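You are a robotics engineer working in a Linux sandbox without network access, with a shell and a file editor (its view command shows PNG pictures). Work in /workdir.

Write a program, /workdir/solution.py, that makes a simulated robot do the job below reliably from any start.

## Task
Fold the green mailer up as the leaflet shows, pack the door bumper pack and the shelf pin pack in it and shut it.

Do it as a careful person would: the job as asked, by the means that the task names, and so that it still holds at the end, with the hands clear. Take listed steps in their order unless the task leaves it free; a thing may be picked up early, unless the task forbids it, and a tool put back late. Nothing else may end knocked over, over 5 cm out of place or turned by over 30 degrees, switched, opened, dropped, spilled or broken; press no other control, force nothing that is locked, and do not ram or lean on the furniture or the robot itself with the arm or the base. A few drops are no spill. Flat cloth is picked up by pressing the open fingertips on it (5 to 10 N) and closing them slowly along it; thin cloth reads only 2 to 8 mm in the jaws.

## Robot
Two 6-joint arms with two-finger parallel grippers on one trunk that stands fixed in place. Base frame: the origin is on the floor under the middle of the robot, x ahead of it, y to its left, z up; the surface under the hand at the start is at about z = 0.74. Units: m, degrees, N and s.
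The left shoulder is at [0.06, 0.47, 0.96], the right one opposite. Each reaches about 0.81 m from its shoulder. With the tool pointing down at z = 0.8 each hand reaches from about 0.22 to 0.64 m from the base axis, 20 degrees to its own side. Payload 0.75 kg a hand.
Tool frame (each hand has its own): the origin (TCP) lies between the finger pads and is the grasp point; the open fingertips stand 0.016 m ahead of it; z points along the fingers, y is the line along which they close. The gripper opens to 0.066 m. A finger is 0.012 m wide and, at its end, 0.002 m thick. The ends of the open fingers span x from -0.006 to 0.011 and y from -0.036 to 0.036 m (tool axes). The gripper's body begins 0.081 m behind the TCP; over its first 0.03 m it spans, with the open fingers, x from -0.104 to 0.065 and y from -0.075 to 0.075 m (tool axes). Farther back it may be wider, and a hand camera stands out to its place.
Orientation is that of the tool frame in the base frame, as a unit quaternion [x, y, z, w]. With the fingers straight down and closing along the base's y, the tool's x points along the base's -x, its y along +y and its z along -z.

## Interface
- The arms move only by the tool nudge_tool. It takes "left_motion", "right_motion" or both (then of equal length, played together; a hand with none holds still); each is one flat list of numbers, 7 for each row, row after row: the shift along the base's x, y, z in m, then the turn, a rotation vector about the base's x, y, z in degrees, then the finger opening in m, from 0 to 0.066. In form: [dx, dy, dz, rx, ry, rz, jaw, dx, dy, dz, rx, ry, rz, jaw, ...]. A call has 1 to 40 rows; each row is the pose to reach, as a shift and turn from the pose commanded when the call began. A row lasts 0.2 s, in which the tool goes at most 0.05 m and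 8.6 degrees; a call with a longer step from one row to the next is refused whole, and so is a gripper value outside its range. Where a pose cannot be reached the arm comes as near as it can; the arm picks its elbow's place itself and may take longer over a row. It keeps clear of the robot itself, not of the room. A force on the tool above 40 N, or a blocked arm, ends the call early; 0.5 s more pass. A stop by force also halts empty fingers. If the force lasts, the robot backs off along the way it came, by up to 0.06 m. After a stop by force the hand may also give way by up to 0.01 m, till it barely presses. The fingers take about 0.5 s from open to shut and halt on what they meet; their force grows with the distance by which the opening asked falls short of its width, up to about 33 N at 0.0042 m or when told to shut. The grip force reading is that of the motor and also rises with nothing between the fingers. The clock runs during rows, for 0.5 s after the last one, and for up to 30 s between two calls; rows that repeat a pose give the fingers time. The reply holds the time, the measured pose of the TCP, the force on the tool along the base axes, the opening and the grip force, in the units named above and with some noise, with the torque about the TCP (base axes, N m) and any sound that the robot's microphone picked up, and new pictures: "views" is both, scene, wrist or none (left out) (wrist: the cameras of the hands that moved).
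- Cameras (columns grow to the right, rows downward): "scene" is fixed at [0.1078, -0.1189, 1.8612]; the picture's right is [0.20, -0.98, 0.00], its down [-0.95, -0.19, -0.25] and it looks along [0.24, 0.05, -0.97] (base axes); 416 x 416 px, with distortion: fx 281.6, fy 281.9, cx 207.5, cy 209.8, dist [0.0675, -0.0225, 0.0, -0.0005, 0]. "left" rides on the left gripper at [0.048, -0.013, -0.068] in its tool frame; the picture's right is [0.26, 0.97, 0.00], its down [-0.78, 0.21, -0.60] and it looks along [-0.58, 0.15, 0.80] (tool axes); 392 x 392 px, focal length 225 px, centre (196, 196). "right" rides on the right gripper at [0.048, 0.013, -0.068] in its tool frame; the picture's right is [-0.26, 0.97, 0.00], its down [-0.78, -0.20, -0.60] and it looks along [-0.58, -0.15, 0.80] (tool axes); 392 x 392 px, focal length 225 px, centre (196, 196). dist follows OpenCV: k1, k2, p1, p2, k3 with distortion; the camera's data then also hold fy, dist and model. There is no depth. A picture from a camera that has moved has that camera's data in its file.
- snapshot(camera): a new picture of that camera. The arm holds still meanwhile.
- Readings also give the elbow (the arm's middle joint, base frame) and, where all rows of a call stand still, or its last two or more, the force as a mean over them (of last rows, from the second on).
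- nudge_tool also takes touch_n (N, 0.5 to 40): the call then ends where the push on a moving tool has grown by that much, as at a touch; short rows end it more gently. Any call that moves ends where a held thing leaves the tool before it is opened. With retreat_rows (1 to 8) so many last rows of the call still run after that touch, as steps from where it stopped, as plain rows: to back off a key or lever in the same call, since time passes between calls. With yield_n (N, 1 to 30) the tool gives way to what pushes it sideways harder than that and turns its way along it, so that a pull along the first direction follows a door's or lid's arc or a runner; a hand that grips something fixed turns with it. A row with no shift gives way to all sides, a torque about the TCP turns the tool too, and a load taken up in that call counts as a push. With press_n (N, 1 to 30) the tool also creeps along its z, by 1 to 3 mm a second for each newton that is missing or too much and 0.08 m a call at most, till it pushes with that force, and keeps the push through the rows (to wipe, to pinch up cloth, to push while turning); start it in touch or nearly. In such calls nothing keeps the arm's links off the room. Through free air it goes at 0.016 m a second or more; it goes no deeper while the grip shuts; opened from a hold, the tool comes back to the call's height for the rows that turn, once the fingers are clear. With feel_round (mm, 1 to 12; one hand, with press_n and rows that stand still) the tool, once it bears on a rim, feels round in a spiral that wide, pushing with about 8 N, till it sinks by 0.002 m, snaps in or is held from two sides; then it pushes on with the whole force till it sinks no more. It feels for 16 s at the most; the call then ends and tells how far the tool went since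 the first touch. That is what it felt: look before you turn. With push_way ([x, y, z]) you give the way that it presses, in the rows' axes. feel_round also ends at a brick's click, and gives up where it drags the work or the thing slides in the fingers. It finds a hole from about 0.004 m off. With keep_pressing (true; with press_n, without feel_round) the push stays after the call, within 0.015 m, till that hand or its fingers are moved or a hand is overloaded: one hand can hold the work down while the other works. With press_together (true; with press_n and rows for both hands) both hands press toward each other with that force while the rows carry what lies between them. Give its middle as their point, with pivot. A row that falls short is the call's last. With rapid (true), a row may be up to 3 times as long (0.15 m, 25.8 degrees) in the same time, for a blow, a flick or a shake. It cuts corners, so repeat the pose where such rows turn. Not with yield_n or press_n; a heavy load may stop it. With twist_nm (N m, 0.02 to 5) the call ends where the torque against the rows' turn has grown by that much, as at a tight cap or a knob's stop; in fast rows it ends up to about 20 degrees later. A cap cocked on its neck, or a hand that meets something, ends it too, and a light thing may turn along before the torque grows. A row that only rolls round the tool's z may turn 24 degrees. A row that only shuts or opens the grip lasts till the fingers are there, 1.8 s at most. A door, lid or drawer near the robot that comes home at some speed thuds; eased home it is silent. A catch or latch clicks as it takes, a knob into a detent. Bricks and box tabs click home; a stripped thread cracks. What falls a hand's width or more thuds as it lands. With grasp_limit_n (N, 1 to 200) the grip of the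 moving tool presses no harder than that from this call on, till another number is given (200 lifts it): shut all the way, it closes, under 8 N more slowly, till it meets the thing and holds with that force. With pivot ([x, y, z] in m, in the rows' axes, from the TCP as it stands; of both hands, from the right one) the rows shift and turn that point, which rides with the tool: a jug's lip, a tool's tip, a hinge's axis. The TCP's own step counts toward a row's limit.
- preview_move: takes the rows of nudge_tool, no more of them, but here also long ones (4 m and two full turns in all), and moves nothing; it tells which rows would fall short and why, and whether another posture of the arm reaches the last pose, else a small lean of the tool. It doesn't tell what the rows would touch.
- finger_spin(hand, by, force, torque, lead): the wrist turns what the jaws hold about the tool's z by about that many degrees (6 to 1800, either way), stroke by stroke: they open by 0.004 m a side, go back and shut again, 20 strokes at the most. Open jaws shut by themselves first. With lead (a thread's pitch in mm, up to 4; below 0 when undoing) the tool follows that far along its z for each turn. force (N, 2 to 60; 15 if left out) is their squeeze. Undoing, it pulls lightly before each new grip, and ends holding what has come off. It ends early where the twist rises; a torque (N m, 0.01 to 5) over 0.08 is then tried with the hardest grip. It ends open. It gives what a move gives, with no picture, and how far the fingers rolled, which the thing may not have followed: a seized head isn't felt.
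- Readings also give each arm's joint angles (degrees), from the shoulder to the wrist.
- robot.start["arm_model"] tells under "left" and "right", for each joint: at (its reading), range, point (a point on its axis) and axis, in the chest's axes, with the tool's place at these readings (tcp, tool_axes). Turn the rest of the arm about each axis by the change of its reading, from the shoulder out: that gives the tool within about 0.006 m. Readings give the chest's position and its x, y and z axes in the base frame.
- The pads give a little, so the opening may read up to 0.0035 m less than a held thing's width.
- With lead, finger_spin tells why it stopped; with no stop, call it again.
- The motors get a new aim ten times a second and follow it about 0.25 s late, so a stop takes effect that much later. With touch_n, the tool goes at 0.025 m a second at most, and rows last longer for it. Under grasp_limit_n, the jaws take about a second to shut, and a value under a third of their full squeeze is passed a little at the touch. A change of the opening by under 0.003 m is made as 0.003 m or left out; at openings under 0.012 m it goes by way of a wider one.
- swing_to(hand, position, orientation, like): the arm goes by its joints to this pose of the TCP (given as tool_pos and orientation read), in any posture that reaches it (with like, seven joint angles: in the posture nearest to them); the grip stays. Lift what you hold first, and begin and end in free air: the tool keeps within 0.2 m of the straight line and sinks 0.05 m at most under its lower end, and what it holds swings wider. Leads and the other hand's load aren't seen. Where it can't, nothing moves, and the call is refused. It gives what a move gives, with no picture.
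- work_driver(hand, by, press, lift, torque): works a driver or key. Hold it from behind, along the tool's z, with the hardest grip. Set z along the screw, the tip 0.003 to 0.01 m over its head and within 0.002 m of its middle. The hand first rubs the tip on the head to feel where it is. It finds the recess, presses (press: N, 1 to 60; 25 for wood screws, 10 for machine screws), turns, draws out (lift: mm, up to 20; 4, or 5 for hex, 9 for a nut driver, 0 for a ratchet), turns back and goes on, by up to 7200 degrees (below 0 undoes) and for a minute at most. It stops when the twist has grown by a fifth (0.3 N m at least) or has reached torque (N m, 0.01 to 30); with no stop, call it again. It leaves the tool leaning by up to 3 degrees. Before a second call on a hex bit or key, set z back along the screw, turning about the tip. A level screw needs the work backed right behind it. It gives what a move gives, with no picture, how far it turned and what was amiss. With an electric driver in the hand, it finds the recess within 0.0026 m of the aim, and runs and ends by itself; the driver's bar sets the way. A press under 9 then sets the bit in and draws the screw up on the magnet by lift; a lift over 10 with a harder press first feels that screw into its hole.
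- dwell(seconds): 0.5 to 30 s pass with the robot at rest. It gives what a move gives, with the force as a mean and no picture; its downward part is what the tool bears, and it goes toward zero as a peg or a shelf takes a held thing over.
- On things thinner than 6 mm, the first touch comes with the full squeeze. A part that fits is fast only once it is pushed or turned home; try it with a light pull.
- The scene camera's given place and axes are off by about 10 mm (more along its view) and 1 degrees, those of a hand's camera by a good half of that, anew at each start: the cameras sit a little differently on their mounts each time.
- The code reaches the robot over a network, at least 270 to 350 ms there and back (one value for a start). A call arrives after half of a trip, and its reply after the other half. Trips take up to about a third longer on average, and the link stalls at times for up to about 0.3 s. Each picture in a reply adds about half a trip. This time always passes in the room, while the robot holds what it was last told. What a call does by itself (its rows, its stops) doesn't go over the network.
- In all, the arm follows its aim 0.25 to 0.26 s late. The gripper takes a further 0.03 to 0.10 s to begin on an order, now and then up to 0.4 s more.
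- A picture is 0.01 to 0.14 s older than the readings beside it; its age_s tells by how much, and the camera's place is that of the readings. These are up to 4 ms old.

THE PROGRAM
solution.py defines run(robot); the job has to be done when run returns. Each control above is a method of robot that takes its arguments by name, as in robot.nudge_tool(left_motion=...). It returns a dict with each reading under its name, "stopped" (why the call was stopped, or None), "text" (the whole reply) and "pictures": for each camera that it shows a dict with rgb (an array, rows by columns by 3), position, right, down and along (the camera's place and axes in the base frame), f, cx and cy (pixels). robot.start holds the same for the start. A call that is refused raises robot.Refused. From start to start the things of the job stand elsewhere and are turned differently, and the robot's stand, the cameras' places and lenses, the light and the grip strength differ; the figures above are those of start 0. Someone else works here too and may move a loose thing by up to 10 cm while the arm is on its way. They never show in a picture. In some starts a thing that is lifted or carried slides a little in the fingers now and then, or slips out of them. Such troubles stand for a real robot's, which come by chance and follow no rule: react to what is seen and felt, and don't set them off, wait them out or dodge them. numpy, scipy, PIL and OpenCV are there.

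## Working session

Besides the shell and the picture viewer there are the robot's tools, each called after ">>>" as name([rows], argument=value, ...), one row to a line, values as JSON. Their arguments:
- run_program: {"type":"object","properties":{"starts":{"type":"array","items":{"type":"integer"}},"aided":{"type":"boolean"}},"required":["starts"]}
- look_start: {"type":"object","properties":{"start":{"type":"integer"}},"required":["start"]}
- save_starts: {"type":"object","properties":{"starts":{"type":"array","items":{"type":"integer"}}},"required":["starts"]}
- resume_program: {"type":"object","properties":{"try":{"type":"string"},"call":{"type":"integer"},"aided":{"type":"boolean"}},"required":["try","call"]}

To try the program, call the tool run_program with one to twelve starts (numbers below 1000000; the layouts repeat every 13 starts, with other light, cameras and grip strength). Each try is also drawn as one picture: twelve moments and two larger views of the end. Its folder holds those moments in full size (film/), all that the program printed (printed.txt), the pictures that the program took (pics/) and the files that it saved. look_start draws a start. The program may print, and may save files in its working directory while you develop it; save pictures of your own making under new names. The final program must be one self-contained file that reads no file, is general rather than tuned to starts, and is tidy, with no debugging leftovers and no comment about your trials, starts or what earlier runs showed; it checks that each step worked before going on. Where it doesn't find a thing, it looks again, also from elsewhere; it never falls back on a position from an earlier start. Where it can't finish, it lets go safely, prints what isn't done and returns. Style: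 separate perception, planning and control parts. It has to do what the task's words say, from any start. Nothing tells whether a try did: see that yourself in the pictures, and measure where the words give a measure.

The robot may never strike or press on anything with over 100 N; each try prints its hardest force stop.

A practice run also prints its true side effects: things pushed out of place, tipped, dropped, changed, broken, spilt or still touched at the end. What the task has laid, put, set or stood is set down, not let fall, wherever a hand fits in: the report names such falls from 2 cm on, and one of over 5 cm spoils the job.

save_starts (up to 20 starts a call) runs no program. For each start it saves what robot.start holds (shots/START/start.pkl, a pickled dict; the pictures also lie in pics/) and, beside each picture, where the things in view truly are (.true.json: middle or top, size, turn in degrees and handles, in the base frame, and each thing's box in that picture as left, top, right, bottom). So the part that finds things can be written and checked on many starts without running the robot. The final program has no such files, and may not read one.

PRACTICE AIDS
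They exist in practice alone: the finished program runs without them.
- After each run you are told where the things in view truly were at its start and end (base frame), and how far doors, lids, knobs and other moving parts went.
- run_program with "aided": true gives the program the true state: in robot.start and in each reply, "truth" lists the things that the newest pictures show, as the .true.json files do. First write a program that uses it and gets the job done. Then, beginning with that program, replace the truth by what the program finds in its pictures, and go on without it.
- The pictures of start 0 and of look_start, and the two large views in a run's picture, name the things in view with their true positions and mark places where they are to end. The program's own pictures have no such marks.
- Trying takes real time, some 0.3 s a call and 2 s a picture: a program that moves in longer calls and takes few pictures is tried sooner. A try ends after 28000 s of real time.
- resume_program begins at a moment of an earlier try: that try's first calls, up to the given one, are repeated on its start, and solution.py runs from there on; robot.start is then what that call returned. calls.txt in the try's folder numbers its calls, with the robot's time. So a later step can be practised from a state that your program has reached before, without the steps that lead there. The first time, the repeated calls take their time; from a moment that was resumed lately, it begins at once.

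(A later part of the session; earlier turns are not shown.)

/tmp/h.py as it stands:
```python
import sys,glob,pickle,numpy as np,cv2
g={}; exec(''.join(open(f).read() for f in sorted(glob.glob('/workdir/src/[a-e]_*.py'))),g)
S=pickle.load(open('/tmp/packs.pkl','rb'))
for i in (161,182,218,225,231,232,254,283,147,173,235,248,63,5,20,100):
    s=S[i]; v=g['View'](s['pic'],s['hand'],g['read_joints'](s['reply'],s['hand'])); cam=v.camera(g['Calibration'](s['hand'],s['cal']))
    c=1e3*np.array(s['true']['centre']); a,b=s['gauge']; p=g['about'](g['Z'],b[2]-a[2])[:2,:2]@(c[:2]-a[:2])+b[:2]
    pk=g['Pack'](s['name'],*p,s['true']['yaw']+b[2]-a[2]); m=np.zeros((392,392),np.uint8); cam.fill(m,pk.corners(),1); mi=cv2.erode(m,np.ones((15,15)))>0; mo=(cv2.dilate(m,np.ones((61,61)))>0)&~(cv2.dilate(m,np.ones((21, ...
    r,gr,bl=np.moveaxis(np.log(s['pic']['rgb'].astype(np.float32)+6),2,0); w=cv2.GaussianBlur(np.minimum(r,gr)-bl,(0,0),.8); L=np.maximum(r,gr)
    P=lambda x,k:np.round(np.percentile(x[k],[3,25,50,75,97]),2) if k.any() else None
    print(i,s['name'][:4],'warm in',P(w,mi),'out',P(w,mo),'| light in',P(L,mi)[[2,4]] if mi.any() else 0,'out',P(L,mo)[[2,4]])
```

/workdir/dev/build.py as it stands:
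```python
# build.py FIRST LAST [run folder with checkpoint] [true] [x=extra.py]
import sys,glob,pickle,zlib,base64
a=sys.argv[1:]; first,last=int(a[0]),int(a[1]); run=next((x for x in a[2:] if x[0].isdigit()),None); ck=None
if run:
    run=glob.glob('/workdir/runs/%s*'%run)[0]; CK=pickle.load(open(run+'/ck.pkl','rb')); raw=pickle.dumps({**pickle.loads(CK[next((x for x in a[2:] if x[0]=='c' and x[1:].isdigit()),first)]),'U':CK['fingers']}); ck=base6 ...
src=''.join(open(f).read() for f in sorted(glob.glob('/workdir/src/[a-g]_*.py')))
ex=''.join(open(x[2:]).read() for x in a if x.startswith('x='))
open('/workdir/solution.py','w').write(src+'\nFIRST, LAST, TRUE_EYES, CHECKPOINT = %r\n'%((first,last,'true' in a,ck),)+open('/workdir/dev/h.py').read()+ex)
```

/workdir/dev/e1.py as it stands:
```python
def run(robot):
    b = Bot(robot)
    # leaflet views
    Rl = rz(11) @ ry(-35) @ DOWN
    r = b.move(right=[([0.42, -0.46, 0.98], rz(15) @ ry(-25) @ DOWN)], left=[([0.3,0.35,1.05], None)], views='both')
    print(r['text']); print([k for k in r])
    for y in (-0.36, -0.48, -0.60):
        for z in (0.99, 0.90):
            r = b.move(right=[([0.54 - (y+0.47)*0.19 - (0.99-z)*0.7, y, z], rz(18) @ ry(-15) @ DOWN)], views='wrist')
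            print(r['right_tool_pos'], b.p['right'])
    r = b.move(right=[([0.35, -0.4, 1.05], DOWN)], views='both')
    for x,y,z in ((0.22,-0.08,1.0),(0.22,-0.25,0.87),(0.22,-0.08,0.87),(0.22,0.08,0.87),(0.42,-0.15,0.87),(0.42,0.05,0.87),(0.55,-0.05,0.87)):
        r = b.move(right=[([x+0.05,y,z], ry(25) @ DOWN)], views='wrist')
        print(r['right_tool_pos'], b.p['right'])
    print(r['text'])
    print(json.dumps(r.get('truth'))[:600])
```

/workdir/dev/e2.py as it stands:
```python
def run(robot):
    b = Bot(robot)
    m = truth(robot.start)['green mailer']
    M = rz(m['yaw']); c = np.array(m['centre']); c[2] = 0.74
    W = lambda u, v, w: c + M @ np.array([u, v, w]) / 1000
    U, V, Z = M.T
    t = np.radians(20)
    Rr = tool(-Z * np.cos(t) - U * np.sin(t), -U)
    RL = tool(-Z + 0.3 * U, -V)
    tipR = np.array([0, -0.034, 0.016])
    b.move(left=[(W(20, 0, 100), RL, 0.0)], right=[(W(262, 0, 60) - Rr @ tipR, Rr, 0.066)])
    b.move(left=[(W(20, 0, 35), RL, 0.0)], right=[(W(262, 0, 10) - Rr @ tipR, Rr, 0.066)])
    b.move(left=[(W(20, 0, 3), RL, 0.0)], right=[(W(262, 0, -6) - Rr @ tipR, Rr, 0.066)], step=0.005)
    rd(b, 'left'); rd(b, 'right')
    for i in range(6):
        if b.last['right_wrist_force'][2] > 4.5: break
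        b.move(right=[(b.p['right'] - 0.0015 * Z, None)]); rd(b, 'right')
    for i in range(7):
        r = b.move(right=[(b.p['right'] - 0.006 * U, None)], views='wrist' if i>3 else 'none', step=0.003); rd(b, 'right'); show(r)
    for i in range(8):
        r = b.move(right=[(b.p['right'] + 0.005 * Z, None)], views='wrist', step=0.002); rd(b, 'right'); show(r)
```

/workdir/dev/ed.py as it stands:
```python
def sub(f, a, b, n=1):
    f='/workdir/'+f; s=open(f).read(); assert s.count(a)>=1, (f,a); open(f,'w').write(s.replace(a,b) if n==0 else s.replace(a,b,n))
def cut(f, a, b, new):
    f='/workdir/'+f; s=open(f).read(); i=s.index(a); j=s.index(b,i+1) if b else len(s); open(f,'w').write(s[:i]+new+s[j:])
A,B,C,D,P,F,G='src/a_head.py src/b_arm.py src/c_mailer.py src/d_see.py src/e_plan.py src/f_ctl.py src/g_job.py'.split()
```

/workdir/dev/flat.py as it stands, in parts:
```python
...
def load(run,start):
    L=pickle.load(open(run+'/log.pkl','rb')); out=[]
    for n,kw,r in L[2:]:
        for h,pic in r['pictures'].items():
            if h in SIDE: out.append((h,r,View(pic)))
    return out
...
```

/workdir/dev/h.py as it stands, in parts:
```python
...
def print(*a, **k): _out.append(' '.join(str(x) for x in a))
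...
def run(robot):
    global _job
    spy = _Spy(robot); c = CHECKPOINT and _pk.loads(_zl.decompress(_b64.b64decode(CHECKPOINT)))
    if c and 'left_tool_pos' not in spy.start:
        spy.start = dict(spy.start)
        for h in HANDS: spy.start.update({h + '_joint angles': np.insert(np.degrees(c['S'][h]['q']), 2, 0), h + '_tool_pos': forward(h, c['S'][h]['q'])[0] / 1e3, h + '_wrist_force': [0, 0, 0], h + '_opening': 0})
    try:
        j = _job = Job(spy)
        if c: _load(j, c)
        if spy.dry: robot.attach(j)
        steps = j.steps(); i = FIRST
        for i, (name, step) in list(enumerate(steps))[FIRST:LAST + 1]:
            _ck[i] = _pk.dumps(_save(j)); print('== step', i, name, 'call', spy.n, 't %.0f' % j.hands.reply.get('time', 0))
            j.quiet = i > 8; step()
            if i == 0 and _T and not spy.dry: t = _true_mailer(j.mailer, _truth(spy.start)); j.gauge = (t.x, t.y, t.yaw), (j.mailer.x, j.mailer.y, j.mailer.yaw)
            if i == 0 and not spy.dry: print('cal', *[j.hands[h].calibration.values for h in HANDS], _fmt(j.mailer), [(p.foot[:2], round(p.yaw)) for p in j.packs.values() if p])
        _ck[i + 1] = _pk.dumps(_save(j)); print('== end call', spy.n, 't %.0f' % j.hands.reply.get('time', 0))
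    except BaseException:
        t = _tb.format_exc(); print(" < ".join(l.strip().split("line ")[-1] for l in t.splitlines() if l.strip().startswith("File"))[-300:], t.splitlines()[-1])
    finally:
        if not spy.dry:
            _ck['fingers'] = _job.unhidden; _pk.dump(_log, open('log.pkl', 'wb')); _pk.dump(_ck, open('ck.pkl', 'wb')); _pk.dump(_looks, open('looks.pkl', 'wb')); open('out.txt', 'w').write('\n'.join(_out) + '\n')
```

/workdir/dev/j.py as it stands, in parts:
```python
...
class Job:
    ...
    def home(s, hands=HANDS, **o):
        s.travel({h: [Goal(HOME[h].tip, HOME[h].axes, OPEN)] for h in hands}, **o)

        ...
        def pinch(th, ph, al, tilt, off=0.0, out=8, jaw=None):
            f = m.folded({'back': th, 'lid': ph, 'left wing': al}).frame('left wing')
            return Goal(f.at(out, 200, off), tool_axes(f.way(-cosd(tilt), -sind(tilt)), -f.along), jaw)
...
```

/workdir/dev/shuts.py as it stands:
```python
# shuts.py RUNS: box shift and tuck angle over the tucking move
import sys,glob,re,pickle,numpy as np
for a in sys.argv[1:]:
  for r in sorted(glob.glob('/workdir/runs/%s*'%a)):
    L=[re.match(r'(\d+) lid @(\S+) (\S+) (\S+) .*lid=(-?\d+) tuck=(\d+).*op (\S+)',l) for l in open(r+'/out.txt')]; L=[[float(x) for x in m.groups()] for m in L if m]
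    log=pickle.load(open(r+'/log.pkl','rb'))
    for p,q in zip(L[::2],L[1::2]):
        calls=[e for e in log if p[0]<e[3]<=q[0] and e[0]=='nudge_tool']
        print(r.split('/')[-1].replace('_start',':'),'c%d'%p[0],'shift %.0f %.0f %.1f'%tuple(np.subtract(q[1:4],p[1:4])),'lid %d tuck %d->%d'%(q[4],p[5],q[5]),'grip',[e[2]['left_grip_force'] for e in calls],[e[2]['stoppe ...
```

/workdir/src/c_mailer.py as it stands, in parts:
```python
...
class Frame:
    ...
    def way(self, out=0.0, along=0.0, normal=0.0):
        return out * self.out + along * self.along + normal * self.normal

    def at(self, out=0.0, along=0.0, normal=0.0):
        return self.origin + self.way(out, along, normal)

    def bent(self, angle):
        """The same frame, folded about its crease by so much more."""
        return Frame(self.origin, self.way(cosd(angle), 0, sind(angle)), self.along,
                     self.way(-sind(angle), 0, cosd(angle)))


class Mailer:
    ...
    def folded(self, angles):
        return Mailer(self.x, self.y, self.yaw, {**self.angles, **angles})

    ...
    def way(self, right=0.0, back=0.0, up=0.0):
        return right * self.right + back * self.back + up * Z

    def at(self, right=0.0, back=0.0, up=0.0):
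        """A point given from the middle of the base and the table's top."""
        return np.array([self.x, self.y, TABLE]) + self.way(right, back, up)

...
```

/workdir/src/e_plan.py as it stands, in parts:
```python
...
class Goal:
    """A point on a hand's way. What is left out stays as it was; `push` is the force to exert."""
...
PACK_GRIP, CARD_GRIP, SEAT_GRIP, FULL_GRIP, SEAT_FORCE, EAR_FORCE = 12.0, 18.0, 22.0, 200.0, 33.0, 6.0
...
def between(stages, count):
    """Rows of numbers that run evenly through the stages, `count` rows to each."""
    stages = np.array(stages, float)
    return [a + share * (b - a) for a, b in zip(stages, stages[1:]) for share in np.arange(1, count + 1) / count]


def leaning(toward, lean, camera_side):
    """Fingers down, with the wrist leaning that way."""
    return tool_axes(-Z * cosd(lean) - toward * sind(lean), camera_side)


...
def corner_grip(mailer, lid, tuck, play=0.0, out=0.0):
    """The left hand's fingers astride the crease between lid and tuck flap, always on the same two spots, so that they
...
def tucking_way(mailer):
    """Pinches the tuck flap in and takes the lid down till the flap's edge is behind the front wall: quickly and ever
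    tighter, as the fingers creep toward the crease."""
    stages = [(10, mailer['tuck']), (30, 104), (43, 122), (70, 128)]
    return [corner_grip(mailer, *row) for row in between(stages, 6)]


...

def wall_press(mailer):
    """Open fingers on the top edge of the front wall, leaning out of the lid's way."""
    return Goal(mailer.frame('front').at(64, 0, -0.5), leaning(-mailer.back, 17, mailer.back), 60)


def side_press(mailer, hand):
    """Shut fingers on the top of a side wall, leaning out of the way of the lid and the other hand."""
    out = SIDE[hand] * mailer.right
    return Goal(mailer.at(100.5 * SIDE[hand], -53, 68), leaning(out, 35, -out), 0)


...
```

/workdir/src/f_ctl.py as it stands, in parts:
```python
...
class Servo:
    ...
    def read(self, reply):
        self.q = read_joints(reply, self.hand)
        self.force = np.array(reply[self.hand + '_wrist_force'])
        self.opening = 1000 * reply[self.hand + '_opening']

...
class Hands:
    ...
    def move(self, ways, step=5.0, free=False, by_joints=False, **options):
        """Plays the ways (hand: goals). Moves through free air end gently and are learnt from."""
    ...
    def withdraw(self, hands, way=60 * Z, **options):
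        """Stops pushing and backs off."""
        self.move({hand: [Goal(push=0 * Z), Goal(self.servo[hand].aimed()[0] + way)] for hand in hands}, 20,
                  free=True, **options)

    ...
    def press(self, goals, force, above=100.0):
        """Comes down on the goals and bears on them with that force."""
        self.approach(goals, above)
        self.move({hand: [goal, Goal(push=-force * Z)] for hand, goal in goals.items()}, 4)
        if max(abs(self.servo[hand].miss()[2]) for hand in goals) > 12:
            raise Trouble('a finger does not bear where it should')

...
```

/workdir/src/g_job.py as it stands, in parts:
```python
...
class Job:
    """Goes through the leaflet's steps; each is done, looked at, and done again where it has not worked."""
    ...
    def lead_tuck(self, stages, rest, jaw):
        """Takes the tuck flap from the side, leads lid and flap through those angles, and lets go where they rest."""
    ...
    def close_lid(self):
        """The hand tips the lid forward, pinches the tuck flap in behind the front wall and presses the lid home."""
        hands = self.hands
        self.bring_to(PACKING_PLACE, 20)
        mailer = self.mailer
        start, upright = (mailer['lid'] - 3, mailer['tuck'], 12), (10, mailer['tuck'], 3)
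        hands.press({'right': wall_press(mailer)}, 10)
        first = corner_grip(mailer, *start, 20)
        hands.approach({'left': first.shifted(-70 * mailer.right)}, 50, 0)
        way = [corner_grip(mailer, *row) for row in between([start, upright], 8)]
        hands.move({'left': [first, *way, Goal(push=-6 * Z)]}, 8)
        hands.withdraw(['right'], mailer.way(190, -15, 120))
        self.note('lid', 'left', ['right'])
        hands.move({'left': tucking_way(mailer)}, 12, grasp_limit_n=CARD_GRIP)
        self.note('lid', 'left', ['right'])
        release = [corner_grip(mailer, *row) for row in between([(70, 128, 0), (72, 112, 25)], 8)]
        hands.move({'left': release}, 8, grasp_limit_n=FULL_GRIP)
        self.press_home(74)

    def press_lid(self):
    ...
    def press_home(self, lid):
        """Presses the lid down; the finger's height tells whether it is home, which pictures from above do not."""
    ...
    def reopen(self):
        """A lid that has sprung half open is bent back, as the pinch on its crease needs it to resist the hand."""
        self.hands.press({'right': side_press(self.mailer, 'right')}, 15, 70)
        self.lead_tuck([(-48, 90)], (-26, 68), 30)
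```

```bash
cd /workdir; cat > /tmp/e.py <<'EOF'
exec(open('/workdir/dev/ed.py').read())
cut(P,"def wall_press(mailer):","def side_press",'''def closing_hold(mailer):
    """The right hand's shut fingers on the top of its side wall, edge on and leaning out, clear of the lid's wing."""
    return Goal(mailer.at(101.5, -5, 68), leaning(mailer.right, 36, -mailer.back), 0)


''')
sub(G,"""        hands.press({'right': wall_press(mailer)}, 10)
""","""        hands.press({'right': closing_hold(mailer)}, 18, 70)
        self.note('hold', 'right', ['left', 'right'])
""")
sub(G,"""        hands.withdraw(['right'], mailer.way(190, -15, 120))
        self.note('lid', 'left', ['right'])
""","""        self.note('lid', 'left', ['right', 'scene'])
""")
sub(G,"""        hands.move({'left': tucking_way(mailer)}, 12, grasp_limit_n=CARD_GRIP)
        self.note('lid', 'left', ['right'])
""","""        hands.move({'left': tucking_way(mailer)}, 12, grasp_limit_n=CARD_GRIP)
        self.note('lid', 'left', ['right', 'scene'])
""")
sub(G,"""        self.press_home(74)
""","""        hands.withdraw(['right'], mailer.way(70, 0, 70))
        self.press_home(74)
""")
sub(G,'''"""The hand tips the lid forward, pinches the tuck flap in behind the front wall and presses the lid home."""''',
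'''"""One hand tips the lid forward, pinches the tuck flap in behind the front wall and presses the lid home. The
        other holds the box, which would slide away from the pinch."""''')
sub(G,"self.lead_tuck([(-48, 90)], (-26, 68), 30)","self.lead_tuck([(-48, 90), (-36, self.bent['tuck'] + 4)], (-26, 72), 30)")
EOF
python3 /tmp/e.py; python3 dev/build.py 0 12; python3 dev/dry.py 7 | sed -n '/== step 12/,$p' | cut -c1-220; grep -l reopen dev/e*.py
```

```text
== step 12 shut the lid call 369 t 1143
   293 shut>close_lid hands.press({'right': closing_hold(mailer)}, 18, 7 :: r.tip/ro 1 r.tip/rt 1
   298 shut>close_lid hands.move({'left': [first, *way, Goal(push=-6 * Z :: r.tip/ro 1 r.tip/rt 1 l.tip/lid -1 l.tip/tuck -1 l.fing/lw -1 l.fing/lid -1
   299 shut>close_lid hands.move({'left': tucking_way(mailer)}, 12, gras :: l.fing/lw -1 r.tip/ro 1 r.tip/rt 1
   300 shut>close_lid hands.move({'left': release}, 8, grasp_limit_n=FUL :: r.tip/ro 1 r.tip/rt 1 l.tip/front 1
   301 shut>close_lid hands.withdraw(['right'], mailer.way(70, 0, 70)) :: r.tip/ro 1 r.tip/rt 1
== end call 393 t 1222
dry 307 calls 1222 s
```

```bash
cd /workdir; cat > dev/e33.py <<'EOF'

_tw, _cnt = tucking_way, []
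def tucking_way(mailer):
    _cnt.append(1)
    if len(_cnt) > 1: return _tw(mailer)
    return [corner_grip(mailer, *row) for row in between([(10, mailer['tuck']), (30, 85), (43, 88), (70, 90)], 6)]
_ph = Job.press_home
def _press_home(s, lid):
    _ph(s, lid)
    if s.hands.robot.dry and len(_cnt) == 1: s.mailer = s.mailer.folded({'lid': 57, 'tuck': 41}); s.lid_home = False
Job.press_home = _press_home
EOF
python3 dev/build.py 0 12 x=dev/e33.py; python3 dev/dry.py 7 q=1 | tail -8 | cut -c1-220; python3 dev/build.py 12 12 081_start138
```

```text
   5 survey>views_from  :: r/LEAFLET 19
   41 place_blank>bring_to>drag  :: r/elbowHI 5
   125 ears>push_ears  :: r/LEAFLET 19
   126 ears>push_ears  :: r/HULL 10 r/LEAFLET 16 r/elbow5 18
   281 pack>put_in>pick_up  :: r/LEAFLET 22
dry 338 calls 1356 s
resume 081_start138 call 502
```

>>> resume_program(try="081_start138", call=502, aided=true)

```text
start 138: the program ran to its end; ended at 1545 s after 33 calls; force stops 0; side effects: none; picture: runs/082_start138/film.png
truly, at the start (base frame, m): green mailer middle [0.278, -0.066, 0.741], turned -101.0 degrees; door bumper pack middle [0.35, -0.409, 0.749], turned -67.0 degrees; green mailer inside top [0.282, -0.067, 0.743], turned -101.0 degrees; shelf pin pack middle [0.407, 0.286, 0.749], turned 27.0 degrees; green mailer left outer wall middle [0.305, 0.066, 0.741], turned to 0.0 degrees (shut 90.0, open 0.0); green mailer left wall top middle [0.312, 0.1, 0.741], turned to 0.0 degrees (shut 90.0, open 0.0); green mailer left back ear middle [0.396, 0.041, 0.741], turned to 0.0 degrees (shut 90.0, open 0.0); green mailer left inner wall middle [0.318, 0.134, 0.741], turned to 0.0 degrees (shut 90.0, open 0.0); green mailer right lid wing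 middle [0.442, -0.217, 0.741], turned to 0.0 degrees (shut 90.0, open 0.0); green mailer left front ear middle [0.211, 0.079, 0.741], turned to -0.0 degrees (shut 90.0, open 0.0); green mailer right back ear middle [0.345, -0.211, 0.741], turned to 0.0 degrees (shut 90.0, open 0.0); green mailer back wall middle [0.372, -0.085, 0.741], turned to -0.0 degrees (shut 90.0, open 0.0); green mailer left lid wing middle [0.488, 0.009, 0.741], turned to 0.0 degrees (shut 90.0, open 0.0); green mailer front wall middle [0.185, -0.047, 0.741], turned to 0.0 degrees (shut 90.0, open 0.0); green mailer right wall top middle [0.244, -0.233, 0.741], turned to 0.0 degrees (shut 90.0, open 0.0); green mailer lid middle [0.464, -0.104, 0.741], turned to -0.0 degrees (shut 90.0, open 0.0)
truly, at the end (base frame, m): green mailer right wall top middle [0.35, -0.108, 0.805], turned to 81.9 degrees (shut 90.0, open 0.0); green mailer left wall top middle [0.326, 0.091, 0.805], turned to 80.6 degrees (shut 90.0, open 0.0); green mailer right lid wing middle [0.349, -0.099, 0.779], turned to 92.1 degrees (shut 90.0, open 0.0); green mailer right outer wall middle [0.351, -0.111, 0.773], turned to 89.6 degrees (shut 90.0, open 0.0); green mailer left lid wing middle [0.327, 0.082, 0.779], turned to 92.7 degrees (shut 90.0, open 0.0); green mailer right inner wall middle [0.35, -0.104, 0.774], turned to 97.4 degrees (shut 90.0, open 0.0); green mailer left outer wall middle [0.326, 0.094, 0.773], turned to 89.6 degrees (shut 90.0, open 0.0); green mailer left inner wall middle [0.327, 0.087, 0.775], turned to 98.7 degrees (shut 90.0, open 0.0); green mailer lid middle [0.338, -0.008, 0.802], turned to 90.9 degrees (shut 90.0, open 0.0); green mailer front wall middle [0.274, -0.016, 0.773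], turned to 89.2 degrees (shut 90.0, open 0.0); green mailer tuck flap middle [0.277, -0.016, 0.772], turned to 88.7 degrees (shut 90.0, open 0.0); green mailer back wall middle [0.401, -0.001, 0.773], turned to 91.2 degrees (shut 90.0, open 0.0)
truly, parts that move: green mailer left outer wall turns from 90 (shut) to 0 (open) degrees: 0 at the start, 0 to 91.3 on the way, 89.6 at the end; green mailer left wall top turns from 90 (shut) to 0 (open) degrees: 0 at the start, -0.2 to 98 on the way, 80.6 at the end; green mailer left back ear turns from 90 (shut) to 0 (open) degrees: 0 at the start, -34.5 to 148.7 on the way, 89.6 at the end; green mailer left inner wall turns from 90 (shut) to 0 (open) degrees: 0 at the start, 0 to 112.2 on the way, 98.7 at the end; green mailer right lid wing turns from 90 (shut) to 0 (open) degrees: 0 at the start, 0 to 155.5 on the way, 92.1 at the end; green mailer left front ear turns from 90 (shut) to 0 (open) degrees: -0 at the start, -50.4 to 150.1 on the way, 89.6 at the end; green mailer right back ear turns from 90 (shut) to 0 (open) degrees: 0 at the start, -34.5 to 153 on the way, 89.6 at the end; green mailer back wall turns from 90 (shut) to 0 (open) degrees: -0 at the start, -0 to 108.7 on the way, 91.2 at the end
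```

```bash
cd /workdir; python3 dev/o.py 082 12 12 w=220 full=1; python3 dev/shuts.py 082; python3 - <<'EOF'
import pickle
for e in pickle.load(open('/workdir/runs/082_start138/log.pkl','rb')):
    if e[0]=='nudge_tool': print(e[3],[k[0]+str(len(v)//7) for k,v in e[1].items() if 'motion' in k],round(e[2]['time'],1),(e[2]['stopped'] or '')[:60],end=' | ')
EOF
```

```text
# 082_start138
== 12 c502
508 hold @356 -10 -84.6 front=90 back=89.8 lid=-33 tuck=71 lt=80.6 rt=81.8 rw=92 | miss [ 0.9 0.4 -1.5] F [-0.3 -0.6 15.5] op 0.0
515 lid @356 -10 -84.6 front=90 back=91.2 lid=6 tuck=77 lt=80.6 lw=93 rt=81.8 rw=92 | miss [-1.7 3.2 -2.8] F [0.2 0.9 2.1] op 65.9
520 lid @356 -10 -84.5 front=90 back=90.7 lid=71 tuck=126 lt=80.6 lw=93 rt=81.8 rw=92 | miss [-0 -2.9 -3.5] F [-0.1 -0.5 3.2] op 35.5
527 lid -1.3 @347 -10 -83.9 front=89 back=91.2 lid=91 tuck=89 lt=80.6 lw=93 rt=81.9 rw=92 | miss [-3.8 9 2.3] F [-4 0.9 13.5] op 65.3
531 S2 @340 -8 -83.5 front=90 back=89.0 lid=93 tuck=109 lw=93 rw=93 | mf0.11 e-7.1 1.7 0.4 back-2 tuck+20
535 S2 @340 -8 -83.5 front=90 back=89.0 lid=94 tuck=109 lw=93 rw=93 | mf0.11 e-7.0 1.6 0.4 back-2 tuck+20
== end call 535 t 1544
082:138 c515 shift 0 0 0.1 lid 71 tuck 77->126 grip [3.9, 3.5, 2.7] ['stopped in row 27 (left hand): the held thing left the tool; the comma']
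503 ['r21'] 1459.8  | 504 ['r4'] 1461.4  | 505 ['r5'] 1463.2  | 506 ['r7'] 1465.5  | 509 ['l40'] 1475.2  | 510 ['l12'] 1478.4  | 511 ['l4'] 1480.0  | 512 ['l5'] 1481.8  | 513 ['l29'] 1488.4  | 516 ['l27'] 1496.1 stopped in row 27 (left hand): the held thing left the tool; | 517 ['r5'] 1497.9  | 518 ['l4'] 1499.5  | 521 ['l8'] 1502.8  | 522 ['r12'] 1506.0  | 523 ['l15'] 1509.9  | 524 ['l6'] 1511.9  | 525 ['l6'] 1513.9  | 528 ['l10'] 1523.0  | 529 ['l23', 'r23'] 1528.4  | 533 ['l4', 'r4'] 1544.1  | 
```

```bash
cd /workdir; grep -h "held" runs/081_start138/out.txt | cut -c1-170 | head -3; python3 - <<'EOF'
import pickle
for r in ('081','082'):
    log=pickle.load(open('/workdir/runs/%s_start138/log.pkl'%r,'rb'))
    v=[(t['now'],e[3]) for e in log for t in e[2].get('truth') or [] if t['name']=='green mailer back wall']
    print(r,sorted(v)[-4:])
t=[t for e in log for t in e[2].get('truth') or [] if t['name']=='green mailer back wall'][-1]; print(t)
EOF
python3 dev/build.py 12 12 081_start138 x=dev/e33.py
```

```text
91 held @421 86 -79.1 front=152 lfe=-50 rfe=-50  | miss [ 5.2  1.4 -2.1] F [ 5.  -6.5  8.4] op 31.7
139 held @344 31 -87.3 lid=-59 lfe=-27 lbe=-34 lw=-2 rfe=-27 rbe=-34  | miss [1.6 0.6 4.3] F [-1.5 -0.4 14.1] op 1.9
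414 held @370 83 -90.2 front=91 back=88.9 lid=-31 tuck=121 lw=-10 rt=81.8  | miss [ 0.6 -0.1  0.4] F [-2.9 -3.9  1.6] op 1.9
081 [(92.1, 331), (99.8, 127), (102.6, 128), (103.7, 129)]
082 [(91.2, 532), (91.2, 533), (91.2, 534), (91.2, 535)]
{'name': 'green mailer back wall', 'centre': [0.401, -0.001, 0.773], 'moves': 'turns', 'axis': [0.12, -0.99, 0.0], 'pivot': [0.402, -0.001, 0.741], 'now': 91.2, 'shut_open': [90.0, 0.0]}
resume 081_start138 call 502
```

>>> resume_program(try="081_start138", call=502, aided=true)

```text
start 138: the program ran to its end; ended at 1690 s after 79 calls; force stops 0; side effects: none; picture: runs/083_start138/film.png
truly, at the start (base frame, m): green mailer middle [0.278, -0.066, 0.741], turned -101.0 degrees; door bumper pack middle [0.35, -0.409, 0.749], turned -67.0 degrees; green mailer inside top [0.282, -0.067, 0.743], turned -101.0 degrees; shelf pin pack middle [0.407, 0.286, 0.749], turned 27.0 degrees; green mailer left outer wall middle [0.305, 0.066, 0.741], turned to 0.0 degrees (shut 90.0, open 0.0); green mailer left wall top middle [0.312, 0.1, 0.741], turned to 0.0 degrees (shut 90.0, open 0.0); green mailer left back ear middle [0.396, 0.041, 0.741], turned to 0.0 degrees (shut 90.0, open 0.0); green mailer left inner wall middle [0.318, 0.134, 0.741], turned to 0.0 degrees (shut 90.0, open 0.0); green mailer right lid wing middle [0.442, -0.217, 0.741], turned to 0.0 degrees (shut 90.0, open 0.0); green mailer left front ear middle [0.211, 0.079, 0.741], turned to -0.0 degrees (shut 90.0, open 0.0); green mailer right back ear middle [0.345, -0.211, 0.741], turned to 0.0 degrees (shut 90.0, open 0.0); green mailer back wall middle [0.372, -0.085, 0.741], turned to -0.0 degrees (shut 90.0, open 0.0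); green mailer left lid wing middle [0.488, 0.009, 0.741], turned to 0.0 degrees (shut 90.0, open 0.0); green mailer front wall middle [0.185, -0.047, 0.741], turned to 0.0 degrees (shut 90.0, open 0.0); green mailer right wall top middle [0.244, -0.233, 0.741], turned to 0.0 degrees (shut 90.0, open 0.0); green mailer lid middle [0.464, -0.104, 0.741], turned to -0.0 degrees (shut 90.0, open 0.0)
truly, at the end (base frame, m): green mailer right wall top middle [0.366, -0.111, 0.805], turned to 82.0 degrees (shut 90.0, open 0.0); green mailer left wall top middle [0.368, 0.089, 0.805], turned to 80.7 degrees (shut 90.0, open 0.0); green mailer right lid wing middle [0.366, -0.102, 0.779], turned to 92.0 degrees (shut 90.0, open 0.0); green mailer right outer wall middle [0.366, -0.114, 0.773], turned to 89.6 degrees (shut 90.0, open 0.0); green mailer right inner wall middle [0.366, -0.107, 0.774], turned to 97.3 degrees (shut 90.0, open 0.0); green mailer left lid wing middle [0.368, 0.08, 0.779], turned to 92.6 degrees (shut 90.0, open 0.0); green mailer left outer wall middle [0.368, 0.093, 0.773], turned to 89.6 degrees (shut 90.0, open 0.0); green mailer left inner wall middle [0.368, 0.086, 0.775], turned to 98.6 degrees (shut 90.0, open 0.0); green mailer lid middle [0.367, -0.011, 0.802], turned to 91.1 degrees (shut 90.0, open 0.0); green mailer front wall middle [0.303, -0.01, 0.773], turned to 89.4 degrees (shut 90.0, open 0.0); green mailer tuck flap middle [0.306, -0.01, 0.772], turned to 88.5 degrees (shut 90.0, open 0.0); green mailer back wall middle [0.43, -0.011, 0.773], turned to 91.0 degrees (shut 90.0, open 0.0)
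truly, parts that move: green mailer left outer wall turns from 90 (shut) to 0 (open) degrees: 0 at the start, 0 to 89.6 on the way, 89.6 at the end; green mailer left wall top turns from 90 (shut) to 0 (open) degrees: 0 at the start, 0 to 80.7 on the way, 80.7 at the end; green mailer left back ear turns from 90 (shut) to 0 (open) degrees: 0 at the start, 0 to 89.6 on the way, 89.6 at the end; green mailer left inner wall turns from 90 (shut) to 0 (open) degrees: 0 at the start, 0 to 98.7 on the way, 98.6 at the end; green mailer right lid wing turns from 90 (shut) to 0 (open) degrees: 0 at the start, 0 to 92.1 on the way, 92 at the end; green mailer left front ear turns from 90 (shut) to 0 (open) degrees: -0 at the start, -0 to 89.6 on the way, 89.6 at the end; green mailer right back ear turns from 90 (shut) to 0 (open) degrees: 0 at the start, 0 to 89.6 on the way, 89.6 at the end; green mailer back wall turns from 90 (shut) to 0 (open) degrees: -0 at the start, -0 to 91.2 on the way, 91 at the end
```

```bash
cd /workdir; python3 dev/o.py 083 12 12 w=200 full=1 | sed 's/ lt=[0-9.]*//; s/ rt=[0-9.]*//'; python3 dev/o.py 081_start134 7 8 g="rock|over|shut|sound|mid" w=140 | head -20; awk '$1>=255 && $1<=345' runs/080_start134/calls.txt | awk '{printf "%s:%.1f%s ",$1,$2-p,substr($4,1,1); p=$2}'
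```

```text
# 083_start138
== 12 c502
508 hold @356 -10 -84.7 front=90 back=89.8 lid=-33 tuck=71 rw=92 | miss [-0.1 -0.5 -1.3] F [-0.1 0.2 14.5] op 0.0
515 lid @356 -10 -84.6 front=90 back=91.2 lid=6 tuck=76 lw=93 rw=92 | miss [-1.8 3 -1.9] F [1.4 1.5 1.7] op 65.9
518 lid @356 -10 -84.5 front=90 back=91.2 lid=75 tuck=86 lw=93 rw=92 | miss [-2.3 -2.5 -8 ] F [ 1.5 -0.2 3.2] op 54.1
525 lid 2.7 @363 -16 -87.2 front=91 back=91.2 lid=87 tuck=32 lw=93 rw=92 | miss [ 2 11.6 14.7] F [-7.9 -1.1 27.4] op 65.3
529 S2 @352 -12 -86.0 front=90 back=89.0 lid=58 tuck=49 lw=93 rw=95 | mf0.06 e-7.6 1.7 0.0 back-2
543 held @363 -15 -88.0 front=91 back=85.3 lid=-25 tuck=101 lw=104 rw=92 | miss [ 3.3 -2.5 20.9] F [-1.7 -1.3 9.3] op 5.0
548 S2 @357 -13 -87.3 front=90 back=89.0 lid=-5 tuck=60 lw=93 rw=94 | mf0.06 e-5.5 1.3 0.5
554 hold @363 -14 -87.7 front=91 back=89.3 lid=-5 tuck=60 lw=93 rw=92 | miss [ 0.2 -0.8 -1.4] F [ 1 0.7 13.4] op 0.0
561 lid @363 -14 -87.6 front=91 back=90.1 lid=10 tuck=67 lw=93 rw=92 | miss [-1.1 1.1 -5.9] F [2.3 2.2 0.6] op 65.9
566 lid @375 -12 -91.5 front=90 back=90.5 lid=75 tuck=101 lw=93 rw=92 | miss [-1.9 -0 -4.3] F [ 0.2 -0.9 2.8] op 34.2
573 lid -2.5 @375 -13 -91.3 front=89 back=91.0 lid=91 tuck=88 lw=93 rw=92 | miss [-6.3 7.3 -0.6] F [-3.8 0.1 10 ] op 64.5
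577 S2 @369 -11 -91.0 front=90 back=89.0 lid=94 tuck=90 lw=93 rw=94 | mf0.11 e-6.7 1.9 0.3 back-2 rfe+4
581 S2 @368 -11 -91.0 front=90 back=89.0 lid=97 tuck=91 lw=93 rw=94 | mf0.12 e-6.9 1.8 0.3 back-2 lid+6 rfe+4
== end call 581 t 1689
# 081_start134
293 mid @363 81 -90.5 rt=84.8 ri=71.4 | miss [0.6 1.6 0.7] F [-1.4 -1.9 2.6] op 0.0
296 over @363 81 -90.5 lbe=93 | miss [-0.2 1.2 3 ] F [ 5.6 -2.6 2.6] op 30.2
299 shut @363 82 -90.8 back=91.2 lbe=89 rfe=90 rt=67.4 ri=112.5 | miss [-0.3 0.4 0.6] F [-8.1 4.1 -2.4] op 8.3
sound 301  click, click
302 rock -5 @363 81 -91.0 rt=80.1 ri=100.2 | miss [ 0.4 -1.7 -7.3] F [-10.3 5.8 22.7] op 9.0
336 mid @363 78 -90.5 lt=97.9 li=58 | miss [-0.1 -0.2 1.6] F [-2.1 2 -1 ] op 0.0
339 over @363 78 -90.5 ri=97.9 | miss [-0 1.9 2.7] F [-3.1 -3.3 2.2] op 29.7
342 shut @363 77 -90.3 lt=69.6 li=110.5 rt=82.0 | miss [1.4 0.6 1.1] F [ 4.1 3.4 -1.7] op 8.5
sound 343  click, click
255:765.1s 256:9.8n 257:1.4n 258:3.8d 259:2.9n 260:3.7n 261:7.7n 262:0.3s 263:0.4s 264:7.8n 265:1.8n 266:1.8n 267:3.5n 268:6.8d 269:2.8n 270:3.0n 271:1.8n 272:1.8n 273:4.7n 274:6.8d 275:2.8n 276:6.8n 277:0.3s 278:0.4s 279:9.2n 280:2.0n 281:1.8n 282:2.6n 283:5.5n 284:1.6n 285:1.8n 286:5.6n 287:3.6n 288:3.8n 289:1.8n 290:1.8n 291:3.4n 292:1.9n 293:2.0n 294:5.3n 295:3.7n 296:4.0n 297:3.3n 298:4.2n 299:2.4n 300:2.6n 301:6.5n 302:0.2s 303:0.5s 304:10.4n 305:1.0n 306:2.0n 307:1.8n 308:2.6n 309:5.2n 310:1.6n 311:1.8n 312:6.6n 313:3.7n 314:8.8n 315:1.4n 316:1.8n 317:1.9n 318:3.2n 319:1.8n 320:2.0n 321:4.9n 322:3.6n 323:4.2n 324:3.2n 325:4.4n 326:2.4n 327:2.6n 328:6.2n 329:0.3s 330:0.5s 331:9.8n 332:1.0n 333:2.0n 334:1.9n 335:2.5n 336:8.9n 337:1.6n 338:1.8n 339:1.9n 340:3.4n 341:6.0n 342:6.8d 343:5.4n 344:3.7n 345:8.8n 
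```

```bash
cd /workdir; grep -E " S2 " runs/081_start138/out.txt | sed -E 's/^([0-9]+) S2 (@[^a-z]*).*\| (mf[^ ]+ e[^a-z]*).*/\1 \2 \3/' | tr '\n' ';'; echo; grep "^cal" runs/081_start138/out.txt | cut -c1-330; for r in runs/06[013]_* runs/081*; do sed -n '/== step 11/,/== step 12/p' $r/out.txt | grep " S2 " | tail -1 | sed -E 's/.*\| mf[^ ]+ e([^a-z]*).*/\1/' | tr '\n' ';'; done
```

```text
30 @285 -67 -102.2   mf0.09 e7.6 -0.7 -0.7 ;46 @285 -66 -102.2   mf0.09 e0.2 0.2 0.1 ;56 @410 63 -76.4   mf0.01 e-6.4 1.2 0.3 ;66 @413 88 -79.1   mf0.01 e-6.7 1.4 0.2 ;96 @414 88 -78.9  mf0.02 e-6.6 1.8 0.1 ;106 @335 35 -89.1  mf0.02 e-5.7 1.2 0.2 ;146 @338 32 -87.1  mf0.02 e-5.7 1.3 0.3 ;156 @360 80 -90.5  mf0.02 e-6.0 1.2 0.0 ;178 @360 80 -90.5  mf0.02 e-6.0 1.6 0.3 ;200 @362 82 -89.4  mf0.01 e-6.1 1.6 0.2 ;259 @363 82 -89.3  mf0.01 e-6.7 1.7 0.1 ;277 @363 83 -89.4  mf0.01 e-6.4 2.0 0.1 ;299 @363 84 -89.1  mf0.02 e-6.3 1.7 0.1 ;314 @364 83 -89.0  mf0.02 e-6.0 1.8 0.1 ;355 @365 86 -90.3  mf0.02 e-6.0 1.8 0.3 ;400 @363 85 -90.1  mf0.02 e-6.1 1.9 0.1 ;420 @364 85 -90.1  mf0.02 e-5.6 2.0 0.0 ;438 @364 84 -90.2  mf0.02 e-6.1 1.4 0.4 ;457 @364 85 -90.1  mf0.02 e-6.6 1.5 0.0 ;467 @350 -9 -84.3  mf0.05 e-6.0 1.2 0.4 ;485 @350 -9 -84.3  mf0.04 e-6.1 1.2 0.4 ;502 @350 -9 -84.3  mf0.06 e-6.0 1.1 0.4 ;528 @361 -8 -87.5  mf0.12 e-6.7 1.5 0.2 ;532 @361 -8 -87.4  mf0.12 e-7.1 1.6 0.3 ;
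cal [ 0.9  0.  -0.2 -1.1 -2.4  3.1 -1.8  0.6 -0.4 -2.6 -3.9  2.4  0.4  0.4 -0.1] [-0.2  0.1 -0.5  0.5  1.  -1.8  1.8 -0.6 -0.  -2.2  1.8  0.1  0.9 -0.4 -0.1] @285 -67 -102.2  [(array([412.4, 283.9]), 26), (array([ 350.3, -409.6]), 112)]
-0.2 -0.3 -0.0 ;-0.6 0.4 0.1 ;0.3 -0.6 -0.0 ;-0.7 -0.1 0.1 ;0.2 -0.0 -0.2 ;0.5 -0.3 0.2 ;0.1 0.7 -0.1 ;0.3 -0.5 -0.1 ;-0.0 -1.0 -0.1 ;-1.1 0.1 0.1 ;0.7 0.1 -0.2 ;0.8 -0.5 0.1 ;0.4 0.1 0.1 ;-1.9 -0.4 0.6 ;-2.6 0.9 -0.1 ;-0.1 0.5 0.1 ;0.0 0.2 0.0 ;-0.5 0.8 -0.0 ;-1.5 1.0 0.0 ;-1.4 0.1 0.8 ;-0.4 -0.3 0.3 ;0.3 0.3 0.1 ;-0.1 -0.3 0.1 ;-1.3 0.3 -0.2 ;0.5 -0.8 -0.3 ;-1.0 0.3 -0.1 ;0.2 -0.2 -0.1 ;-0.3 -0.6 0.0 ;0.3 -0.1 -0.2 ;-0.5 0.7 -0.2 ;-6.0 1.1 0.4 ;
```

```bash
cd /workdir; python3 - <<'EOF'
exec(open('/workdir/dev/ed.py').read())
sub(G,"self.lead_tuck([(-48, 90), (-36, self.bent['tuck'] + 4)], (-26, 72), 30)","self.lead_tuck([(-48, 90)], (-26, 68), 30)")
import pickle,numpy as np
for r,lo,hi in (('083',558,568),('082',513,521)):
  for e in pickle.load(open('/workdir/runs/%s_start138/log.pkl'%r,'rb')):
    if e[0]=='nudge_tool' and lo<=e[3]<=hi:
        R=e[2]; print(e[3],[k[0]+str(len(v)//7) for k,v in e[1].items() if 'motion' in k],(R['stopped'] or '')[:40],'R',np.round(1e3*np.array(R['right_tool_pos']),1),R['right_wrist_force'],'L',np.round(1e3*np.array(R['left_tool_pos'])),'op',R['left_opening'],R['left_grip_force'])
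        if len(e[1].get('left_motion',[]))>170 and 'grasp_limit_n' in e[1]: print('   jaw',np.round(1e3*np.array(e[1]['left_motion'][6::7])))
EOF
```

```text
558 ['l5']  R [ 354.7 -125.4  817.2] [-0.7, -0.1, 14.5] L [453. 143. 937.] op 0.0659 0.0
559 ['l22']  R [ 354.7 -125.5  817.1] [-0.3, -0.5, 15.0] L [403.  69. 925.] op 0.0659 0.1
562 ['l27'] stopped in row 27 (left hand): the held  R [ 354.7 -125.3  817.3] [-0.1, -1.4, 0.2] L [320.  63. 834.] op 0.0354 4.2
   jaw [62. 62. 59. 59. 57. 57. 54. 54. 51. 51. 47. 47. 46. 44. 43. 41. 40. 38.
 38. 38. 37. 37. 37. 37. 36. 36. 35.]
563 ['r5']  R [ 353.7 -127.9  815.6] [0.1, -1.0, 11.5] L [320.  63. 834.] op 0.0354 3.8
564 ['l4']  R [ 351.3 -130.7  809.1] [0.2, 0.4, 1.8] L [328.  66. 836.] op 0.0342 0.5
567 ['l8']  R [ 350.7 -131.3  808.4] [-0.6, 0.2, 0.6] L [314.  68. 824.] op 0.0643 0.5
568 ['r12']  R [ 360.5 -193.9  889. ] [2.4, 2.4, -1.9] L [314.  68. 824.] op 0.0643 0.9
513 ['l29']  R [ 354.4 -121.3  817.3] [-0.2, -0.9, 14.6] L [391.  75. 926.] op 0.0659 0.4
516 ['l27'] stopped in row 27 (left hand): the held  R [ 354.3 -121.1  817.4] [-0.9, -0.6, 3.1] L [314.  67. 835.] op 0.0358 3.9
   jaw [59. 59. 57. 57. 55. 55. 52. 52. 50. 50. 47. 47. 46. 44. 43. 41. 40. 38.
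 38. 38. 37. 37. 37. 37. 36. 36. 35.]
517 ['r5']  R [ 353.7 -123.   815.6] [-1.7, -2.2, 12.5] L [314.  67. 835.] op 0.0358 3.5
518 ['l4']  R [ 353.7 -123.   815.3] [-1.1, -1.6, 12.7] L [314.  66. 837.] op 0.0355 2.7
521 ['l8']  R [ 353.8 -123.   815.3] [-0.5, -0.6, 13.2] L [310.  68. 832.] op 0.0634 0.1
```

```bash
cd /workdir; python3 - <<'EOF'
exec(open('/workdir/dev/ed.py').read())
sub(P,"mailer.at(101.5, -5, 68), leaning(mailer.right, 36","mailer.at(99.7, -5, 68), leaning(mailer.right, 36")
EOF
python3 dev/build.py 0 12; python3 dev/dry.py 3 q=1 | tail -3
```

```text
   114 ears>push_ears  :: r/HULL 10 r/elbow5 18
   269 pack>put_in>pick_up  :: r/HULL 4
dry 295 calls 1190 s
```

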